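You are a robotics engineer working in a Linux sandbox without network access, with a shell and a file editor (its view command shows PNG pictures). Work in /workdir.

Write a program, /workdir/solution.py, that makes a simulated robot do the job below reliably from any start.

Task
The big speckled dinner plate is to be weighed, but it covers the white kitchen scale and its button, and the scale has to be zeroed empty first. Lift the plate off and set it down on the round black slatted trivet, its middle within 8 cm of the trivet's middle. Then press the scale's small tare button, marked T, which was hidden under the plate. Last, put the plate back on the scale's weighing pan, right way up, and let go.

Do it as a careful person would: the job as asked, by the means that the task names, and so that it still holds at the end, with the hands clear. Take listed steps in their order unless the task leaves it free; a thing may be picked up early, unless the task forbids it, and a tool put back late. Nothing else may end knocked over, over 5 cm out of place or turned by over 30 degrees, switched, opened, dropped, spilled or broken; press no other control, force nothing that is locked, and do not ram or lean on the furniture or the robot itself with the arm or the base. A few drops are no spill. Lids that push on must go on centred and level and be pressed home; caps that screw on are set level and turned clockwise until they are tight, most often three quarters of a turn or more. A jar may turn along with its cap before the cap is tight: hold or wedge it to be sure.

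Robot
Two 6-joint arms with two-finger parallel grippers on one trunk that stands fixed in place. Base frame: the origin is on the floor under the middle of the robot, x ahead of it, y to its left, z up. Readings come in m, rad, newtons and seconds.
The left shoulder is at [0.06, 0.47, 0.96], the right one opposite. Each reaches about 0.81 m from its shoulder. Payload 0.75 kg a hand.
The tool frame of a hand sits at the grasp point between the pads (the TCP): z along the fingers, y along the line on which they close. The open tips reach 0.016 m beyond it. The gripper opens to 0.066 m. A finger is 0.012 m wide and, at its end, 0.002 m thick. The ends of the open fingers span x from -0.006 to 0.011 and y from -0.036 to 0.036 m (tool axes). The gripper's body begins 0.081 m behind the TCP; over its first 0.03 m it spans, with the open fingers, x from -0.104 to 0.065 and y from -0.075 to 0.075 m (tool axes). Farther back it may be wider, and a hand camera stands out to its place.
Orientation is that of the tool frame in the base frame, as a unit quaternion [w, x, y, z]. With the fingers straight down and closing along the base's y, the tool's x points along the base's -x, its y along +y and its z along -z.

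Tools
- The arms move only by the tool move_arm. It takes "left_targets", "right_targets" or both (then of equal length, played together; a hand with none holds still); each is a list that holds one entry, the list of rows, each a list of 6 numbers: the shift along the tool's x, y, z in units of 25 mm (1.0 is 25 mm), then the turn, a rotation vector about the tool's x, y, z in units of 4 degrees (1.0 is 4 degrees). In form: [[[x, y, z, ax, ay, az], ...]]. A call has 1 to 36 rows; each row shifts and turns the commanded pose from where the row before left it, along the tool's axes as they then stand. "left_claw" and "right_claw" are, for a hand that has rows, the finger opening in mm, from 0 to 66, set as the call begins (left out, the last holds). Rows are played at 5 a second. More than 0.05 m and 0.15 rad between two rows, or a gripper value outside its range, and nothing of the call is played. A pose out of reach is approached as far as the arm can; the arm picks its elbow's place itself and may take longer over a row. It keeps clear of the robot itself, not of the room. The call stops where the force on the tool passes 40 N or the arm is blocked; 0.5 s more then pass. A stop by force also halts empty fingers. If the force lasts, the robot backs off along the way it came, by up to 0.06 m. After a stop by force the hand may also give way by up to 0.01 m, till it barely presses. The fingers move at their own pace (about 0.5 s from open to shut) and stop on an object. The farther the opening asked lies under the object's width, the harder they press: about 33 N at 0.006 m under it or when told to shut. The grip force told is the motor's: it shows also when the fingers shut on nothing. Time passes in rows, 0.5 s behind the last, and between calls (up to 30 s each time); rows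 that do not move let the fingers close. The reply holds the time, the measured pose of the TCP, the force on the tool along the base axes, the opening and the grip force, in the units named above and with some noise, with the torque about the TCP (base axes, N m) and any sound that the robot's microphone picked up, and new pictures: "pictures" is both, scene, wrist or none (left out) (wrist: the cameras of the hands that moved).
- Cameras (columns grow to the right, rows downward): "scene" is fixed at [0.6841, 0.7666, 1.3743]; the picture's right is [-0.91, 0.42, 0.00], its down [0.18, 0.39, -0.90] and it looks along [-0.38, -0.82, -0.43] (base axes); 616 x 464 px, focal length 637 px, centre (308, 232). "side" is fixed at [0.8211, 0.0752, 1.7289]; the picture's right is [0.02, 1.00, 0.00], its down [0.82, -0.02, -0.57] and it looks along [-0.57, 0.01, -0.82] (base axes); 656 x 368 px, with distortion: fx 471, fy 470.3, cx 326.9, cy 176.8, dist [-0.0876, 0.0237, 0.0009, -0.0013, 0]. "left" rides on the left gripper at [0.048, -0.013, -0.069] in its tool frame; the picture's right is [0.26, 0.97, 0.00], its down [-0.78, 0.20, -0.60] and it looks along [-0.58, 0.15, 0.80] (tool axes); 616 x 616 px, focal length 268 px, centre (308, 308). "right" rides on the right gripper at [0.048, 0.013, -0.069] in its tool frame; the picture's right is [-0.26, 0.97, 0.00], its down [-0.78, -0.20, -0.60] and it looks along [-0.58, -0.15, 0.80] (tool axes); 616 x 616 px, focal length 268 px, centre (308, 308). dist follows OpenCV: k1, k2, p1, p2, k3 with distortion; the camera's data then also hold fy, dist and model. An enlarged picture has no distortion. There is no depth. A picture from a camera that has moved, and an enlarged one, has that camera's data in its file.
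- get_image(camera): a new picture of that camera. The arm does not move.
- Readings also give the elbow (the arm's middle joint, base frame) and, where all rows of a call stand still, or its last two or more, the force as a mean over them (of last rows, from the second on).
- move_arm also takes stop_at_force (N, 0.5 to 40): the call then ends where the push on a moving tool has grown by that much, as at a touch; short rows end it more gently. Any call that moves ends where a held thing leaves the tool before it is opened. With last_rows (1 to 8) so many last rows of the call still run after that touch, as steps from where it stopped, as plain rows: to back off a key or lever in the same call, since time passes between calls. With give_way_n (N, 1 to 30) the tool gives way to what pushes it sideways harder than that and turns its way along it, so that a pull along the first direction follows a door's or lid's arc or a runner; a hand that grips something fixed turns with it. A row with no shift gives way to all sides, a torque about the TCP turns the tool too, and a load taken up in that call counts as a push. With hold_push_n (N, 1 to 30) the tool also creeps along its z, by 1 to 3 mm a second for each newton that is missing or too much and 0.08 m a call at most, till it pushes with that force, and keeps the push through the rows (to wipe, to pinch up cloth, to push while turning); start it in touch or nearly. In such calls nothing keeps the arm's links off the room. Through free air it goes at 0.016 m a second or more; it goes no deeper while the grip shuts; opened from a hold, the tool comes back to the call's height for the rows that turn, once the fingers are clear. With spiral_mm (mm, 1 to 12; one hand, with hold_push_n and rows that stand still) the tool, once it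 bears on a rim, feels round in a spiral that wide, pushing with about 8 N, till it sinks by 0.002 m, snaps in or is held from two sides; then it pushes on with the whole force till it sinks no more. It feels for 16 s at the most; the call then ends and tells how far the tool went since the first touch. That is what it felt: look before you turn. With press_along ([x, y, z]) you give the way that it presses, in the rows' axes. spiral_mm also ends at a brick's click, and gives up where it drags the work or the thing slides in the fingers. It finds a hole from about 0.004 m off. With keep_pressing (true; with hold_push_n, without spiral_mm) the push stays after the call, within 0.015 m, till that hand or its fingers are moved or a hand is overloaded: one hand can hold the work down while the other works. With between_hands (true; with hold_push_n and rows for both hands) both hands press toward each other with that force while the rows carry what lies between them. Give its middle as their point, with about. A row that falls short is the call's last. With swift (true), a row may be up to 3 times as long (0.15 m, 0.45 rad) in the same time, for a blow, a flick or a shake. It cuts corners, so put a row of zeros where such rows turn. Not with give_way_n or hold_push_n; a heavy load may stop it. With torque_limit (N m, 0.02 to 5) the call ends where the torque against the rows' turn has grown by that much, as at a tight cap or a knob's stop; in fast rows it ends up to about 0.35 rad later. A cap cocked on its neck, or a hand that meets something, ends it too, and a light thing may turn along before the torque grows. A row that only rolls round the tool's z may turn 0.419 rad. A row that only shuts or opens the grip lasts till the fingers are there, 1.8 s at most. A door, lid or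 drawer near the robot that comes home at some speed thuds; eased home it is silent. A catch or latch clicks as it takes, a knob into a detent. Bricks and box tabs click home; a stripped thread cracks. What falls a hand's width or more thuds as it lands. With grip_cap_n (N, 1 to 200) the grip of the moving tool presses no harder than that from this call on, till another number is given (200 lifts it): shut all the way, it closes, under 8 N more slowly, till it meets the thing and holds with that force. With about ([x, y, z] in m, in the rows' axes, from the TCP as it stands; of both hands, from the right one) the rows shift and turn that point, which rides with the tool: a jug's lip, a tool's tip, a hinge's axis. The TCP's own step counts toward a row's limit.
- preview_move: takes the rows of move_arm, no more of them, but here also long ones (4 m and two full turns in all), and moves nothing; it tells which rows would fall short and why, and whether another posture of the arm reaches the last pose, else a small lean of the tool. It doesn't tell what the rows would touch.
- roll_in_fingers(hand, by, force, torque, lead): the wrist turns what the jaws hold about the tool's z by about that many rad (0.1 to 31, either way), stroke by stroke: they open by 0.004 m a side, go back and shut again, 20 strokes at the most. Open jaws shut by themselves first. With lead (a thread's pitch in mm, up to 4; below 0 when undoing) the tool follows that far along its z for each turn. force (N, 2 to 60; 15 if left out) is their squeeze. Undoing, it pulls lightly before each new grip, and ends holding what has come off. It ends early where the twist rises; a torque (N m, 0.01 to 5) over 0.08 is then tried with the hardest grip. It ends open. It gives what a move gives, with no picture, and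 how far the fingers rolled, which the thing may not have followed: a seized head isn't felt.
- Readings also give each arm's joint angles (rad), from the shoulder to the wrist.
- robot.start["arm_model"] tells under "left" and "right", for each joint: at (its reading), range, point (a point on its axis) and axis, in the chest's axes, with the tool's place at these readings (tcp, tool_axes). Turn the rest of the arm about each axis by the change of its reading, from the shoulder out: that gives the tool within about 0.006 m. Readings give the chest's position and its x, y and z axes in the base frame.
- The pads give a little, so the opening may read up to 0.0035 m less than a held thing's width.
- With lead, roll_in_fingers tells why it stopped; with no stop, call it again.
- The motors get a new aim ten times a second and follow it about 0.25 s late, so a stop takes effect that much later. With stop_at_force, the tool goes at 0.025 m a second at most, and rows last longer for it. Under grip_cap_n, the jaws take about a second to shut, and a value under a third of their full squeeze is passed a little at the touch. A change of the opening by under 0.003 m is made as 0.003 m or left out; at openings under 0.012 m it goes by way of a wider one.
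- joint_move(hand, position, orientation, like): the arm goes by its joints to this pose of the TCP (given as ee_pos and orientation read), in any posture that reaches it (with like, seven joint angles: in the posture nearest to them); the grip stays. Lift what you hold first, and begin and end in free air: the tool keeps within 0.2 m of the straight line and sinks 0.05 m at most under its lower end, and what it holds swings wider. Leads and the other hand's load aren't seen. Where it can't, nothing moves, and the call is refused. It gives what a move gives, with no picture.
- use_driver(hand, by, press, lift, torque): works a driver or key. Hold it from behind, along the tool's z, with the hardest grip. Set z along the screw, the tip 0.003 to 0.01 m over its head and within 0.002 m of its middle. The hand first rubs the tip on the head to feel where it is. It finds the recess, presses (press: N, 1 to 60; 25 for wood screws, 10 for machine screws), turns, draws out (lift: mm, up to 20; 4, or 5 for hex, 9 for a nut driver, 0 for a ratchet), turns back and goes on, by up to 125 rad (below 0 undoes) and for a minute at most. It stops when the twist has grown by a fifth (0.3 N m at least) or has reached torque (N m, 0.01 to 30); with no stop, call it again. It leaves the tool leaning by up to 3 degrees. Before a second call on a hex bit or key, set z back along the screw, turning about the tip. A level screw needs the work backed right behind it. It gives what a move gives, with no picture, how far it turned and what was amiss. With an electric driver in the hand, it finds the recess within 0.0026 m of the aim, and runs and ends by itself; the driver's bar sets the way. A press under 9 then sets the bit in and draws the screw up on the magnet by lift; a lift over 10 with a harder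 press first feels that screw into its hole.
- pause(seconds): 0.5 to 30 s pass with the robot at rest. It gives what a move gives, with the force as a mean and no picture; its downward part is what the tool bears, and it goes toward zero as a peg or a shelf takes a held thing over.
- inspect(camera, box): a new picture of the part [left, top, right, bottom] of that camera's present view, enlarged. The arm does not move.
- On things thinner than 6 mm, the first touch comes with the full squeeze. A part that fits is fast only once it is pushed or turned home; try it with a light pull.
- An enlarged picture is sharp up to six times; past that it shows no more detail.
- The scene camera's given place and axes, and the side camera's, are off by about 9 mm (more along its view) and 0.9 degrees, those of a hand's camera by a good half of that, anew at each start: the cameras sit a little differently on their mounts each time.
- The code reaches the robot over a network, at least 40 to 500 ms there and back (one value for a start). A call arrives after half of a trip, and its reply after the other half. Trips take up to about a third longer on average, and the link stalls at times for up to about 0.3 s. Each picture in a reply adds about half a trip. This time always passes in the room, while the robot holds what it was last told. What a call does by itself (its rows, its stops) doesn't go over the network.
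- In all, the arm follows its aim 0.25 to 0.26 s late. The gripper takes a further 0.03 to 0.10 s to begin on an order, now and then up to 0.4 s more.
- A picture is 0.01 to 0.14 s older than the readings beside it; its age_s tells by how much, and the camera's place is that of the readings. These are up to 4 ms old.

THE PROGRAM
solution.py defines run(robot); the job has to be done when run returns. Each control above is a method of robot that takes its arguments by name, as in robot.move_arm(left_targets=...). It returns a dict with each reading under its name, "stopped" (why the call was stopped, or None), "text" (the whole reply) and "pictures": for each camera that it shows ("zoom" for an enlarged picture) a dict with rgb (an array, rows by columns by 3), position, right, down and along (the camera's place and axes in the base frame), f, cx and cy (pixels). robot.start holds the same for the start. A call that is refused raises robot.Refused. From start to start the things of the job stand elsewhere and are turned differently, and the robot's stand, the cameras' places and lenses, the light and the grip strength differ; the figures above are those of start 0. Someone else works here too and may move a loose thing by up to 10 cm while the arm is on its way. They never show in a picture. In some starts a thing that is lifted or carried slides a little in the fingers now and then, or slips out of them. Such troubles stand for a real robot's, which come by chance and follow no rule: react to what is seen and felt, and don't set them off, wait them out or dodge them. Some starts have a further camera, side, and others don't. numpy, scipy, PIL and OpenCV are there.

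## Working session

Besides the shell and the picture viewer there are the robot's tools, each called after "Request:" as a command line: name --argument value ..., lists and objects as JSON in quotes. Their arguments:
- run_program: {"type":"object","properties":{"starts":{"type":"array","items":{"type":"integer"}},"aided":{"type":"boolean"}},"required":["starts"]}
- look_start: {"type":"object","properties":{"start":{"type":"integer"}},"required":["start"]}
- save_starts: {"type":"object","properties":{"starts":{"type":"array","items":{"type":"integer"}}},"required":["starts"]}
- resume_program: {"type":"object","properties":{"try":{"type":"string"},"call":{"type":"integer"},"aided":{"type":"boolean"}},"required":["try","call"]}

Start 0 reads:
clock: 0.0
left_ee_pos: [0.3744, 0.2917, 1.1023]
left_orientation: [-0.004, 0.0, 1.0, 0.002]
left_ft_force: [-0.4, 0.2, -0.6]
left_ft_torque: [-0.01, -0.07, 0.01]
left_grip_width: 0.066
left_grip_force: 0.1
left_joint angles: [0.517, 0.024, 0.0, 1.4, 0.002, 1.728, 0.515]
left_elbow: [0.118, 0.437, 1.258]
right_ee_pos: [0.2884, -0.0367, 1.0996]
right_orientation: [-0.004, 0.0, 1.0, -0.007]
right_ft_force: [0.6, -2.1, -1.5]
right_ft_torque: [0.06, 0.02, 0.02]
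right_grip_width: 0.066
right_grip_force: 0.1
right_joint angles: [1.086, 0.618, 0.0, 0.508, 0.0, 2.032, 1.086]
right_elbow: [0.164, -0.2728, 1.1698]
chest position: [-0.0001, -0.0001, 0.96]
chest axes: [[1.0, 0.0, 0.0], [0.0, 1.0, 0.0], [0.0, 0.0, 1.0]]
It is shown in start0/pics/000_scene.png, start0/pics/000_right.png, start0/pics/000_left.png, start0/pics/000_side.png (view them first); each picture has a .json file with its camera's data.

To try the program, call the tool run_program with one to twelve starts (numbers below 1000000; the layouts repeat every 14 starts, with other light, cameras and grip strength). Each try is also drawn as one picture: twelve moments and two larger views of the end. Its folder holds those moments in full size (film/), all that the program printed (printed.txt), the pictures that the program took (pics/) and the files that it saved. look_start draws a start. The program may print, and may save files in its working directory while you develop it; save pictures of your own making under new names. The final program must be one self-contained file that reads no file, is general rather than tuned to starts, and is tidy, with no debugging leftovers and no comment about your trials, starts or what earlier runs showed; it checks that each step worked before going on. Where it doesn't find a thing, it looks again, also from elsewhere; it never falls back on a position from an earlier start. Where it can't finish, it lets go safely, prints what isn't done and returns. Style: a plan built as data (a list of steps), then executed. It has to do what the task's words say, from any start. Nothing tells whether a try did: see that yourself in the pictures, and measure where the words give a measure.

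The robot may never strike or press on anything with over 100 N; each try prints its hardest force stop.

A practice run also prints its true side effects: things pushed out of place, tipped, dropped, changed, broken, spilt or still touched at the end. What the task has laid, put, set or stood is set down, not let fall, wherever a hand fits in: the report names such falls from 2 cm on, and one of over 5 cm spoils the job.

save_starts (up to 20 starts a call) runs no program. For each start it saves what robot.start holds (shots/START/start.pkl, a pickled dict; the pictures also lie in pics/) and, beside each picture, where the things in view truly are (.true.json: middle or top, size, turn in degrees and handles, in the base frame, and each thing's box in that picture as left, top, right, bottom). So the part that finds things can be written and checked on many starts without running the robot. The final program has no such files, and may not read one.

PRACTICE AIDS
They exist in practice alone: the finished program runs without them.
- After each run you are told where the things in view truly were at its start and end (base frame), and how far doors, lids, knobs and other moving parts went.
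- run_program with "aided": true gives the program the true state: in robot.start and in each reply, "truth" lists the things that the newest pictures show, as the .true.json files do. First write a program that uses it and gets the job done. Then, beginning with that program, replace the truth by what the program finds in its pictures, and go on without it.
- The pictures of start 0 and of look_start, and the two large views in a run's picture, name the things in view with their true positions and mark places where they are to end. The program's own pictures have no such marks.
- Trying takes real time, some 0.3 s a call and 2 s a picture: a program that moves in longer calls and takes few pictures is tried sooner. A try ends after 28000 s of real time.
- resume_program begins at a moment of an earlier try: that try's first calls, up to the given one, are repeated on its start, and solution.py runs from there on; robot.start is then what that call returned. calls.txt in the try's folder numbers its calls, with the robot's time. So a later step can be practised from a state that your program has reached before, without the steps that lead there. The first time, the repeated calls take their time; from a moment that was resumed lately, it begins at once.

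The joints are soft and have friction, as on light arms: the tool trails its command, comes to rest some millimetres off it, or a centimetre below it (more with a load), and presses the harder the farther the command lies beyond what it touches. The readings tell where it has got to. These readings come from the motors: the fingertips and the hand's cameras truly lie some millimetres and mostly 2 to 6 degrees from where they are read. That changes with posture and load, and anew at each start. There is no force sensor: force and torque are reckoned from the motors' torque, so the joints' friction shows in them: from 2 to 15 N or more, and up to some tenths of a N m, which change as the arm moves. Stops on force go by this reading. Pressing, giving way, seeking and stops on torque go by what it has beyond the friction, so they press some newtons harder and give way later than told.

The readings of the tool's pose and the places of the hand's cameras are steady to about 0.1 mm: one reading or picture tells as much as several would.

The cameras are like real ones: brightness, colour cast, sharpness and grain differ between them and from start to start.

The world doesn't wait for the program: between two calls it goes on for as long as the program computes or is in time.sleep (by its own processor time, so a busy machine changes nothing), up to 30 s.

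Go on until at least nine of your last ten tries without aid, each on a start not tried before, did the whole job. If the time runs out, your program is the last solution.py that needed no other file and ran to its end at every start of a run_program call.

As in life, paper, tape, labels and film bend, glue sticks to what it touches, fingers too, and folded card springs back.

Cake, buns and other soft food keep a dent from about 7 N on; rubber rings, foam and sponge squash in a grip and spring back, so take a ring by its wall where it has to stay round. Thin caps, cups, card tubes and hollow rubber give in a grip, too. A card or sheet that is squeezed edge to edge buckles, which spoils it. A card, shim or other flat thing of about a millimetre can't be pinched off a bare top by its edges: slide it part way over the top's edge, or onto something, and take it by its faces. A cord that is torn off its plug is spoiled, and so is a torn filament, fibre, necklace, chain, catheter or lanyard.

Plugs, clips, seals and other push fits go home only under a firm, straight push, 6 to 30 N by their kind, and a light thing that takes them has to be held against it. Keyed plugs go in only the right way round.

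```bash
cd /workdir; ls -laR . | head -50; for f in start0/pics/*.json; do echo $f; cat $f; echo; done; nproc; free -g; python3 -c "import cv2, scipy, numpy; print(cv2.__version__, scipy.__version__, numpy.__version__)"
```

```text
.:
total 16
drwxr-xr-x  4 agent agent 4096 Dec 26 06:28 .
drwxr-xr-x 22 root  root  4096 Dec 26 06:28 ..
drwxr-xr-x  2 agent agent 4096 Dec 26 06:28 pics
drwxr-xr-x  3 agent agent 4096 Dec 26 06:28 start0

./pics:
total 8
drwxr-xr-x 2 agent agent 4096 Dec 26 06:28 .
drwxr-xr-x 4 agent agent 4096 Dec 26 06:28 ..

./start0:
total 12
drwxr-xr-x 3 agent agent 4096 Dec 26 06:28 .
drwxr-xr-x 4 agent agent 4096 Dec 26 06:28 ..
drwxr-xr-x 2 agent agent 4096 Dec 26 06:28 pics

./start0/pics:
total 1908
drwxr-xr-x 2 agent agent   4096 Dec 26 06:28 .
drwxr-xr-x 3 agent agent   4096 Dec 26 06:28 ..
-rw-r--r-- 1 agent agent    196 Jan  1  1970 000_left.json
-rw-r--r-- 1 agent agent 487240 Jan  1  1970 000_left.png
-rw-r--r-- 1 agent agent    201 Jan  1  1970 000_right.json
-rw-r--r-- 1 agent agent 572150 Jan  1  1970 000_right.png
-rw-r--r-- 1 agent agent    198 Jan  1  1970 000_scene.json
-rw-r--r-- 1 agent agent 489624 Jan  1  1970 000_scene.png
-rw-r--r-- 1 agent agent    273 Jan  1  1970 000_side.json
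-rw-r--r-- 1 agent agent 375248 Jan  1  1970 000_side.png
start0/pics/000_left.json
{"position": [0.3273, 0.278, 1.1725], "right": [-0.2556, 0.9667, 0.006], "down": [0.7809, 0.2027, 0.5909], "along": [0.5701, 0.1556, -0.8067], "f": 267.8, "cx": 308.0, "cy": 308.0, "age_s": 0.052}
start0/pics/000_right.json
{"position": [0.2411, -0.0216, 1.1686], "right": [0.2555, 0.9667, -0.0155], "down": [0.7798, -0.1966, 0.5943], "along": [0.5715, -0.1639, -0.8041], "f": 267.8, "cx": 308.0, "cy": 308.0, "age_s": 0.041}
start0/pics/000_scene.json
{"position": [0.6841, 0.7666, 1.3743], "right": [-0.9058, 0.4238, 0.0], "down": [0.1825, 0.3901, -0.9025], "along": [-0.3825, -0.8175, -0.4307], "f": 637.4, "cx": 308.0, "cy": 232.0, "age_s": 0.083}
start0/pics/000_side.json
{"position": [0.8211, 0.0752, 1.7289], "right": [0.02, 0.9998, 0.0], "down": [0.8235, -0.0164, -0.567], "along": [-0.5669, 0.0113, -0.8237], "f": 471.0, "cx": 326.9, "cy": 176.8, "fy": 470.3, "dist": [-0.0876, 0.0237, 0.0009, -0.0013, 0], "model": "radial", "age_s": 0.089}
2
               total        used        free      shared  buff/cache   available
Mem:               3           0           3           0           0           3
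Swap:              0           0           0
4.12.0 1.16.1 2.3.5
```

View /workdir/start0/pics/000_scene.png

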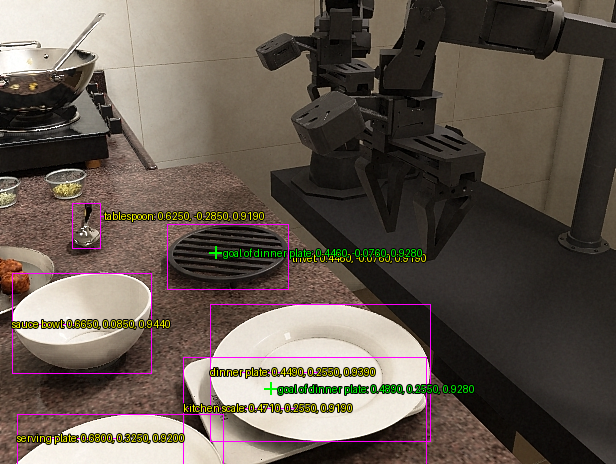

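View /workdir/start0/pics/000_right.png

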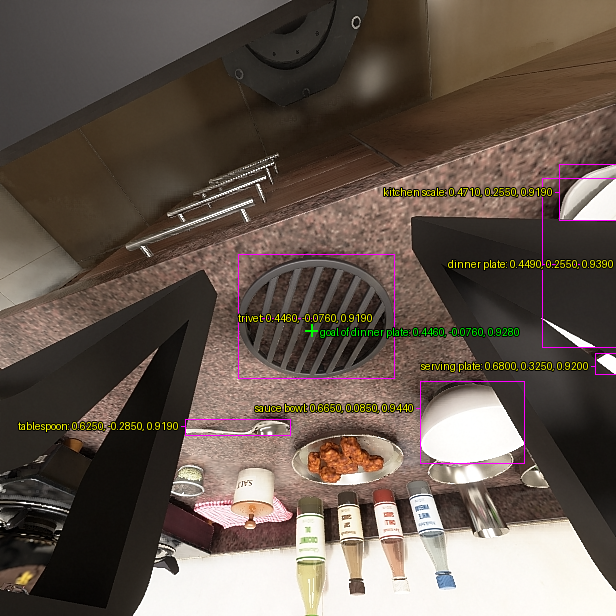

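View /workdir/start0/pics/000_left.png

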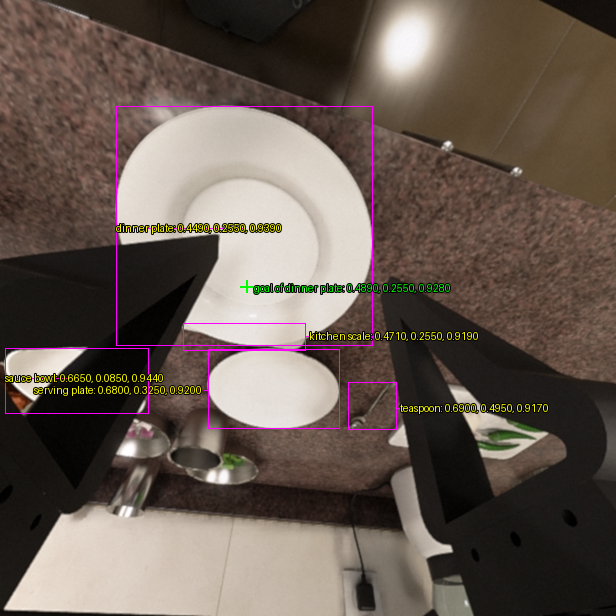

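View /workdir/start0/pics/000_side.png

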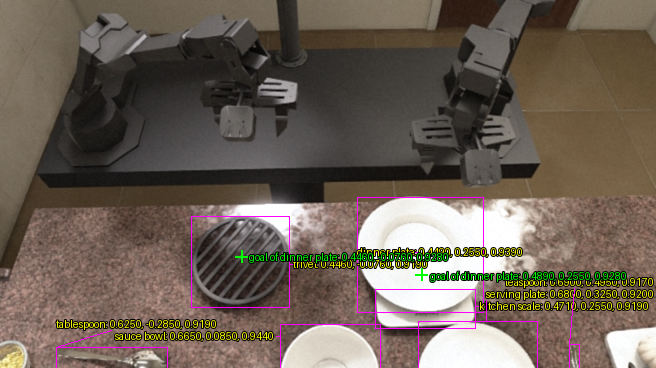

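Request:
save_starts --starts '[0,1,2,3,4,5,6,7,8,9,10,11,12,13,14,15,16,17,18,19]'

```text
shots/0: start.pkl, pics/000_scene.true.json, pics/000_right.true.json, pics/000_left.true.json, pics/000_side.true.json
shots/1: start.pkl, pics/000_scene.true.json, pics/000_right.true.json, pics/000_left.true.json, pics/000_side.true.json
shots/2: start.pkl, pics/000_scene.true.json, pics/000_right.true.json, pics/000_left.true.json, pics/000_side.true.json
shots/3: start.pkl, pics/000_scene.true.json, pics/000_right.true.json, pics/000_left.true.json, pics/000_side.true.json
shots/4: start.pkl, pics/000_scene.true.json, pics/000_right.true.json, pics/000_left.true.json, pics/000_side.true.json
shots/5: start.pkl, pics/000_scene.true.json, pics/000_right.true.json, pics/000_left.true.json, pics/000_side.true.json
shots/6: start.pkl, pics/000_scene.true.json, pics/000_right.true.json, pics/000_left.true.json, pics/000_side.true.json
shots/7: start.pkl, pics/000_scene.true.json, pics/000_right.true.json, pics/000_left.true.json, pics/000_side.true.json
shots/8: start.pkl, pics/000_scene.true.json, pics/000_right.true.json, pics/000_left.true.json, pics/000_side.true.json
shots/9: start.pkl, pics/000_scene.true.json, pics/000_right.true.json, pics/000_left.true.json, pics/000_side.true.json
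shots/10: start.pkl, pics/000_scene.true.json, pics/000_right.true.json, pics/000_left.true.json, pics/000_side.true.json
shots/11: start.pkl, pics/000_scene.true.json, pics/000_right.true.json, pics/000_left.true.json, pics/000_side.true.json
shots/12: start.pkl, pics/000_scene.true.json, pics/000_right.true.json, pics/000_left.true.json, pics/000_side.true.json
shots/13: start.pkl, pics/000_scene.true.json, pics/000_right.true.json, pics/000_left.true.json, pics/000_side.true.json
shots/14: start.pkl, pics/000_scene.true.json, pics/000_right.true.json, pics/000_left.true.json, pics/000_side.true.json
shots/15: start.pkl, pics/000_scene.true.json, pics/000_right.true.json, pics/000_left.true.json, pics/000_side.true.json
shots/16: start.pkl, pics/000_scene.true.json, pics/000_right.true.json, pics/000_left.true.json, pics/000_side.true.json
shots/17: start.pkl, pics/000_scene.true.json, pics/000_right.true.json, pics/000_left.true.json, pics/000_side.true.json
shots/18: start.pkl, pics/000_scene.true.json, pics/000_right.true.json, pics/000_left.true.json, pics/000_side.true.json
shots/19: start.pkl, pics/000_scene.true.json, pics/000_right.true.json, pics/000_left.true.json, pics/000_side.true.json
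```

```bash
cd /workdir; ls -la shots/0 shots/0/pics shots/1/pics; cat shots/0/pics/000_scene.true.json; echo; python3 -c "
import pickle
d=pickle.load(open('shots/0/start.pkl','rb'))
for k,v in d.items():
    if k=='pictures':
        for c,p in v.items():
            print(c,{a:(b if a!='rgb' else b.shape) for a,b in p.items()})
    else: print(k,repr(v))
"
```

```text
shots/0:
total 3788
drwxr-xr-x  3 agent agent    4096 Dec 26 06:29 .
drwxr-xr-x 22 agent agent    4096 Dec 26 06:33 ..
drwxr-xr-x  2 agent agent    4096 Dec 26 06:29 pics
-rw-r--r--  1 agent agent 3863598 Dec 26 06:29 start.pkl

shots/0/pics:
total 1908
drwxr-xr-x 2 agent agent   4096 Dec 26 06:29 .
drwxr-xr-x 3 agent agent   4096 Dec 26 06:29 ..
-rw-r--r-- 1 agent agent    196 Jan  1  1970 000_left.json
-rw-r--r-- 1 agent agent 497062 Jan  1  1970 000_left.png
-rw-r--r-- 1 agent agent   1414 Jan  1  1970 000_left.true.json
-rw-r--r-- 1 agent agent    201 Jan  1  1970 000_right.json
-rw-r--r-- 1 agent agent 559000 Jan  1  1970 000_right.png
-rw-r--r-- 1 agent agent   1445 Jan  1  1970 000_right.true.json
-rw-r--r-- 1 agent agent    198 Jan  1  1970 000_scene.json
-rw-r--r-- 1 agent agent 476282 Jan  1  1970 000_scene.png
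-rw-r--r-- 1 agent agent   1442 Jan  1  1970 000_scene.true.json
-rw-r--r-- 1 agent agent    273 Jan  1  1970 000_side.json
-rw-r--r-- 1 agent agent 368992 Jan  1  1970 000_side.png
-rw-r--r-- 1 agent agent   1473 Jan  1  1970 000_side.true.json

shots/1/pics:
total 1996
drwxr-xr-x 2 agent agent   4096 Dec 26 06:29 .
drwxr-xr-x 3 agent agent   4096 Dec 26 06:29 ..
-rw-r--r-- 1 agent agent    198 Jan  1  1970 000_left.json
-rw-r--r-- 1 agent agent 644097 Jan  1  1970 000_left.png
-rw-r--r-- 1 agent agent   1219 Jan  1  1970 000_left.true.json
-rw-r--r-- 1 agent agent    201 Jan  1  1970 000_right.json
-rw-r--r-- 1 agent agent 594310 Jan  1  1970 000_right.png
-rw-r--r-- 1 agent agent   1252 Jan  1  1970 000_right.true.json
-rw-r--r-- 1 agent agent    197 Jan  1  1970 000_scene.json
-rw-r--r-- 1 agent agent 372543 Jan  1  1970 000_scene.png
-rw-r--r-- 1 agent agent   1281 Jan  1  1970 000_scene.true.json
-rw-r--r-- 1 agent agent    272 Jan  1  1970 000_side.json
-rw-r--r-- 1 agent agent 381376 Jan  1  1970 000_side.png
-rw-r--r-- 1 agent agent   1252 Jan  1  1970 000_side.true.json
{"time_s": 0.0, "things": [{"name": "dinner plate", "centre": [0.449, 0.255, 0.939], "size": [0.23, 0.226, 0.021], "yaw": -90.0, "tilt": 0, "foot_top_z": [0.928, 0.949], "box": [210, 304, 430, 441]}, {"name": "trivet", "top": [0.446, -0.076, 0.928], "size": [0.122, 0.122], "yaw": -36.0}, {"name": "kitchen scale pan", "top": [0.489, 0.255, 0.928], "size": [0.146, 0.14], "yaw": -90.0}, {"name": "kitchen scale", "centre": [0.471, 0.255, 0.919], "size": [0.17, 0.22, 0.018], "yaw": -90.0, "tilt": 0, "foot_top_z": [0.91, 0.928], "box": [183, 357, 426, 464]}, {"name": "trivet", "centre": [0.446, -0.076, 0.919], "size": [0.18, 0.18, 0.018], "yaw": -36.0, "tilt": 0, "foot_top_z": [0.91, 0.928], "box": [167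, 224, 288, 289]}, {"name": "serving plate", "centre": [0.68, 0.325, 0.92], "size": [0.2, 0.197, 0.02], "yaw": -90.0, "tilt": 0, "foot_top_z": [0.91, 0.93], "box": [17, 414, 223, 464]}, {"name": "sauce bowl", "centre": [0.665, 0.085, 0.944], "size": [0.15, 0.148, 0.068], "yaw": -90.0, "tilt": 0, "foot_top_z": [0.91, 0.978], "box": [12, 273, 151, 373]}, {"name": "teaspoon", "centre": [0.69, 0.495, 0.917], "size": [0.14, 0.029, 0.014], "yaw": -10.0, "tilt": 0, "foot_top_z": [0.91, 0.924], "handles": [[0.671, 0.498, 0.917]]}, {"name": "tablespoon", "centre": [0.625, -0.285, 0.919], "size": [0.204, 0.042, 0.018], "yaw": 82.0, "tilt": 0, "foot_top_z": [0.91, 0.928], "handles": [[0.621, -0.313, 0.919]], "box": [72, 203, 100, 248]}]}
stopped None
text 'clock: 0.0\nleft_ee_pos: [0.3744, 0.2917, 1.1023]\nleft_orientation: [-0.004, 0.0, 1.0, 0.002]\nleft_ft_force: [-0.4, 0.2, -0.6]\nleft_ft_torque: [-0.01, -0.07, 0.01]\nleft_grip_width: 0.066\nleft_grip_force: 0.1\nleft_joint angles: [0.517, 0.024, 0.0, 1.4, 0.002, 1.728, 0.515]\nleft_elbow: [0.118, 0.437, 1.258]\nright_ee_pos: [0.2884, -0.0367, 1.0996]\nright_orientation: [-0.004, 0.0, 1.0, -0.007]\nright_ft_force: [0.6, -2.1, -1.5]\nright_ft_torque: [0.06, 0.02, 0.02]\nright_grip_width: 0.066\nright_grip_force: 0.1\nright_joint angles: [1.086, 0.618, 0.0, 0.508, 0.0, 2.032, 1.086]\nright_elbow: [0.164, -0.2728, 1.1698]\nchest position: [-0.0001, -0.0001, 0.96]\nchest axes: [[1.0, 0.0, 0.0], [0.0, 1.0, 0.0], [0.0, 0.0, 1.0]]'
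clock 0.0
left_ee_pos [0.3744, 0.2917, 1.1023]
left_orientation [-0.004, 0.0, 1.0, 0.002]
left_ft_force [-0.4, 0.2, -0.6]
left_ft_torque [-0.01, -0.07, 0.01]
left_grip_width 0.066
left_grip_force 0.1
left_joint angles [0.517, 0.024, 0.0, 1.4, 0.002, 1.728, 0.515]
left_elbow [0.118, 0.437, 1.258]
right_ee_pos [0.2884, -0.0367, 1.0996]
right_orientation [-0.004, 0.0, 1.0, -0.007]
right_ft_force [0.6, -2.1, -1.5]
right_ft_torque [0.06, 0.02, 0.02]
right_grip_width 0.066
right_grip_force 0.1
right_joint angles [1.086, 0.618, 0.0, 0.508, 0.0, 2.032, 1.086]
right_elbow [0.164, -0.2728, 1.1698]
chest position [-0.0001, -0.0001, 0.96]
chest axes [[1.0, 0.0, 0.0], [0.0, 1.0, 0.0], [0.0, 0.0, 1.0]]
scene {'position': array([0.6841, 0.7666, 1.3743]), 'right': array([-0.9058,  0.4238,  0.    ]), 'down': array([ 0.1825,  0.3901, -0.9025]), 'along': array([-0.3825, -0.8175, -0.4307]), 'f': 637.4, 'cx': 308.0, 'cy': 232.0, 'age_s': 0.083, 'rgb': (464, 616, 3)}
right {'position': array([ 0.2411, -0.0216,  1.1686]), 'right': array([ 0.2555,  0.9667, -0.0155]), 'down': array([ 0.7798, -0.1966,  0.5943]), 'along': array([ 0.5715, -0.1639, -0.8041]), 'f': 267.8, 'cx': 308.0, 'cy': 308.0, 'age_s': 0.041, 'rgb': (616, 616, 3)}
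left {'position': array([0.3273, 0.278 , 1.1725]), 'right': array([-0.2556,  0.9667,  0.006 ]), 'down': array([0.7809, 0.2027, 0.5909]), 'along': array([ 0.5701,  0.1556, -0.8067]), 'f': 267.8, 'cx': 308.0, 'cy': 308.0, 'age_s': 0.052, 'rgb': (616, 616, 3)}
side {'position': array([0.8211, 0.0752, 1.7289]), 'right': array([0.02  , 0.9998, 0.    ]), 'down': array([ 0.8235, -0.0164, -0.567 ]), 'along': array([-0.5669,  0.0113, -0.8237]), 'f': 471.0, 'cx': 326.9, 'cy': 176.8, 'fy': 470.3, 'dist': array([-0.0876,  0.0237,  0.0009, -0.0013,  0.    ]), 'model': 'radial', 'age_s': 0.089, 'rgb': (368, 656, 3)}
arm_model {'left': {'at': [0.51592, 0.02426, 0.0, 1.40045, 0.00087, 1.72718, 0.51487], 'range': [[-3.05433, 3.05433], [-1.81514, 1.22173], [0.0, 0.0], [0.03491, 3.10669], [-3.05433, 3.05433], [-1.8326, 2.19911], [-3.05433, 3.05433]], 'point': [[0.06, 0.47, -0.048], [0.06, 0.47, 0.0], [0.06, 0.47, 0.0], [0.1181, 0.437, 0.2985], [0.2902, 0.3394, 0.3276], [0.3763, 0.2906, 0.3421], [0.3753, 0.2911, 0.2374]], 'axis': [[0.0, 0.0, -1.0], [0.4933, 0.8699, 0.0], [0.0, 0.0, 0.0], [0.4933, 0.8699, 0.0], [-0.8606, 0.488, -0.1456], [0.4934, 0.8698, -0.0009], [0.0094, -0.0043, 0.9999]], 'slides': [False, False, False, False, False, False, False], 'tcp': [0.3745, 0.2915, 0.1424], 'tool_axes': [[-1.0, 0.0003, 0.0086], [0.0003, 1.0, 0.0043], [-0.0086, 0.0043, -1.0]]}, 'right': {'at': [1.08612, 0.61785, 0.0, 0.50789, -0.00017, 2.03191, 1.08472], 'range': [[-3.05433, 3.05433], [-1.81514, 1.22173], [0.0, 0.0], [0.03491, 3.10669], [-3.05433, 3.05433], [-1.8326, 2.19911], [-3.05433, 3.05433]], 'point': [[0.06, -0.47, -0.0481], [0.06, -0.47, 0.0], [0.06, -0.47, 0.0], [0.1636, -0.2733, 0.2101], [0.2477, -0.1136, 0.2962], [0.2897, -0.0337, 0.3392], [0.289, -0.0352, 0.2345]], 'axis': [[0.0, 0.0, 1.0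], [-0.8848, 0.4659, 0.0], [0.0, 0.0, 0.0], [-0.8848, 0.4659, 0.0], [0.4205, 0.7986, 0.4306], [-0.8848, 0.4659, -0.0001], [-0.0073, -0.0141, -0.9999]], 'slides': [False, False, False, False, False, False, False], 'tcp': [0.2883, -0.0365, 0.1395], 'tool_axes': [[-1.0, -0.0005, 0.0065], [-0.0006, 0.9999, -0.0141], [-0.0065, -0.0141, -0.9999]]}}
```

```bash
cd /workdir; cat > summ.py <<'E'
import pickle, json, glob, numpy as np, sys, os
np.set_printoptions(precision=3,suppress=True)
for s in sorted(int(x) for x in os.listdir('shots')):
    d=pickle.load(open(f'shots/{s}/start.pkl','rb'))
    th={}
    for f in glob.glob(f'shots/{s}/pics/*.true.json'):
        for t in json.load(open(f))['things']:
            th[(t['name'],'top' in t)]=t
    print('==',s,list(d['pictures']), 'L',d['left_ee_pos'],'R',d['right_ee_pos'],'chest',d['chest position'], 'sh',d['arm_model']['left']['point'][1], 'scene',d['pictures']['scene']['position'],d['pictures']['scene']['f'], d['pictures']['left']['f'], 'dist' in d['pictures']['left'],'dist' in d['pictures']['scene'])
    for k,t in th.items():
        print('   ',k[0],t.get('centre',t.get('top')),t['size'],t['yaw'],t.get('foot_top_z'))
E
python3 summ.py
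```

```text
== 0 ['scene', 'right', 'left', 'side'] L [0.3744, 0.2917, 1.1023] R [0.2884, -0.0367, 1.0996] chest [-0.0001, -0.0001, 0.96] sh [0.06, 0.47, 0.0] scene [0.684 0.767 1.374] 637.4 267.8 False False
    dinner plate [0.449, 0.255, 0.939] [0.23, 0.226, 0.021] -90.0 [0.928, 0.949]
    trivet [0.446, -0.076, 0.928] [0.122, 0.122] -36.0 None
    kitchen scale pan [0.489, 0.255, 0.928] [0.146, 0.14] -90.0 None
    kitchen scale [0.471, 0.255, 0.919] [0.17, 0.22, 0.018] -90.0 [0.91, 0.928]
    trivet [0.446, -0.076, 0.919] [0.18, 0.18, 0.018] -36.0 [0.91, 0.928]
    serving plate [0.68, 0.325, 0.92] [0.2, 0.197, 0.02] -90.0 [0.91, 0.93]
    sauce bowl [0.665, 0.085, 0.944] [0.15, 0.148, 0.068] -90.0 [0.91, 0.978]
    teaspoon [0.69, 0.495, 0.917] [0.14, 0.029, 0.014] -10.0 [0.91, 0.924]
    tablespoon [0.625, -0.285, 0.919] [0.204, 0.042, 0.018] 82.0 [0.91, 0.928]
== 1 ['scene', 'right', 'left', 'side'] L [0.3021, 0.2901, 1.1328] R [0.286, -0.0489, 1.1003] chest [-0.0001, -0.0001, 0.9599] sh [0.06, 0.47, 0.0] scene [ 0.437 -0.635  1.226] 637.4 267.8 False False
    dinner plate [0.449, 0.205, 0.939] [0.23, 0.226, 0.021] -90.0 [0.928, 0.949]
    trivet [0.394, -0.056, 0.928] [0.122, 0.122] 11.0 NoneTraceback (most recent call last):
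  File "/workdir/summ.py", line 11, in <module>
    print('   ',k[0],t.get('centre',t.get('top')),t['size'],t['yaw'],t.get('foot_top_z'))
                                                  ~^^^^^^^^
KeyError: 'size'
```

```bash
cd /workdir; mkdir -p my; cat > mont.py <<'E'
import cv2, numpy as np, sys, os
def mont(files,out,cols,w):
    ims=[]
    for f,l in files:
        if os.path.exists(f):
            im=cv2.imread(f)
        else: im=np.zeros((368,656,3),np.uint8)
        im=cv2.resize(im,(w,int(im.shape[0]*w/im.shape[1])),interpolation=cv2.INTER_AREA)
        cv2.putText(im,l,(5,20),cv2.FONT_HERSHEY_SIMPLEX,0.7,(0,255,0),2)
        ims.append(im)
    h=max(i.shape[0] for i in ims)
    ims=[np.pad(i,((0,h-i.shape[0]),(0,0),(0,0))) for i in ims]
    while len(ims)%cols: ims.append(np.zeros_like(ims[0]))
    cv2.imwrite(out,np.vstack([np.hstack(ims[i:i+cols]) for i in range(0,len(ims),cols)]))
if __name__=='__main__':
    for c in ['scene','side','left','right']:
        mont([(f'shots/{s}/pics/000_{c}.png',str(s)) for s in range(20)],f'my/m_{c}.png',5,400)
E
python3 mont.py
```

```text
(no output)
```

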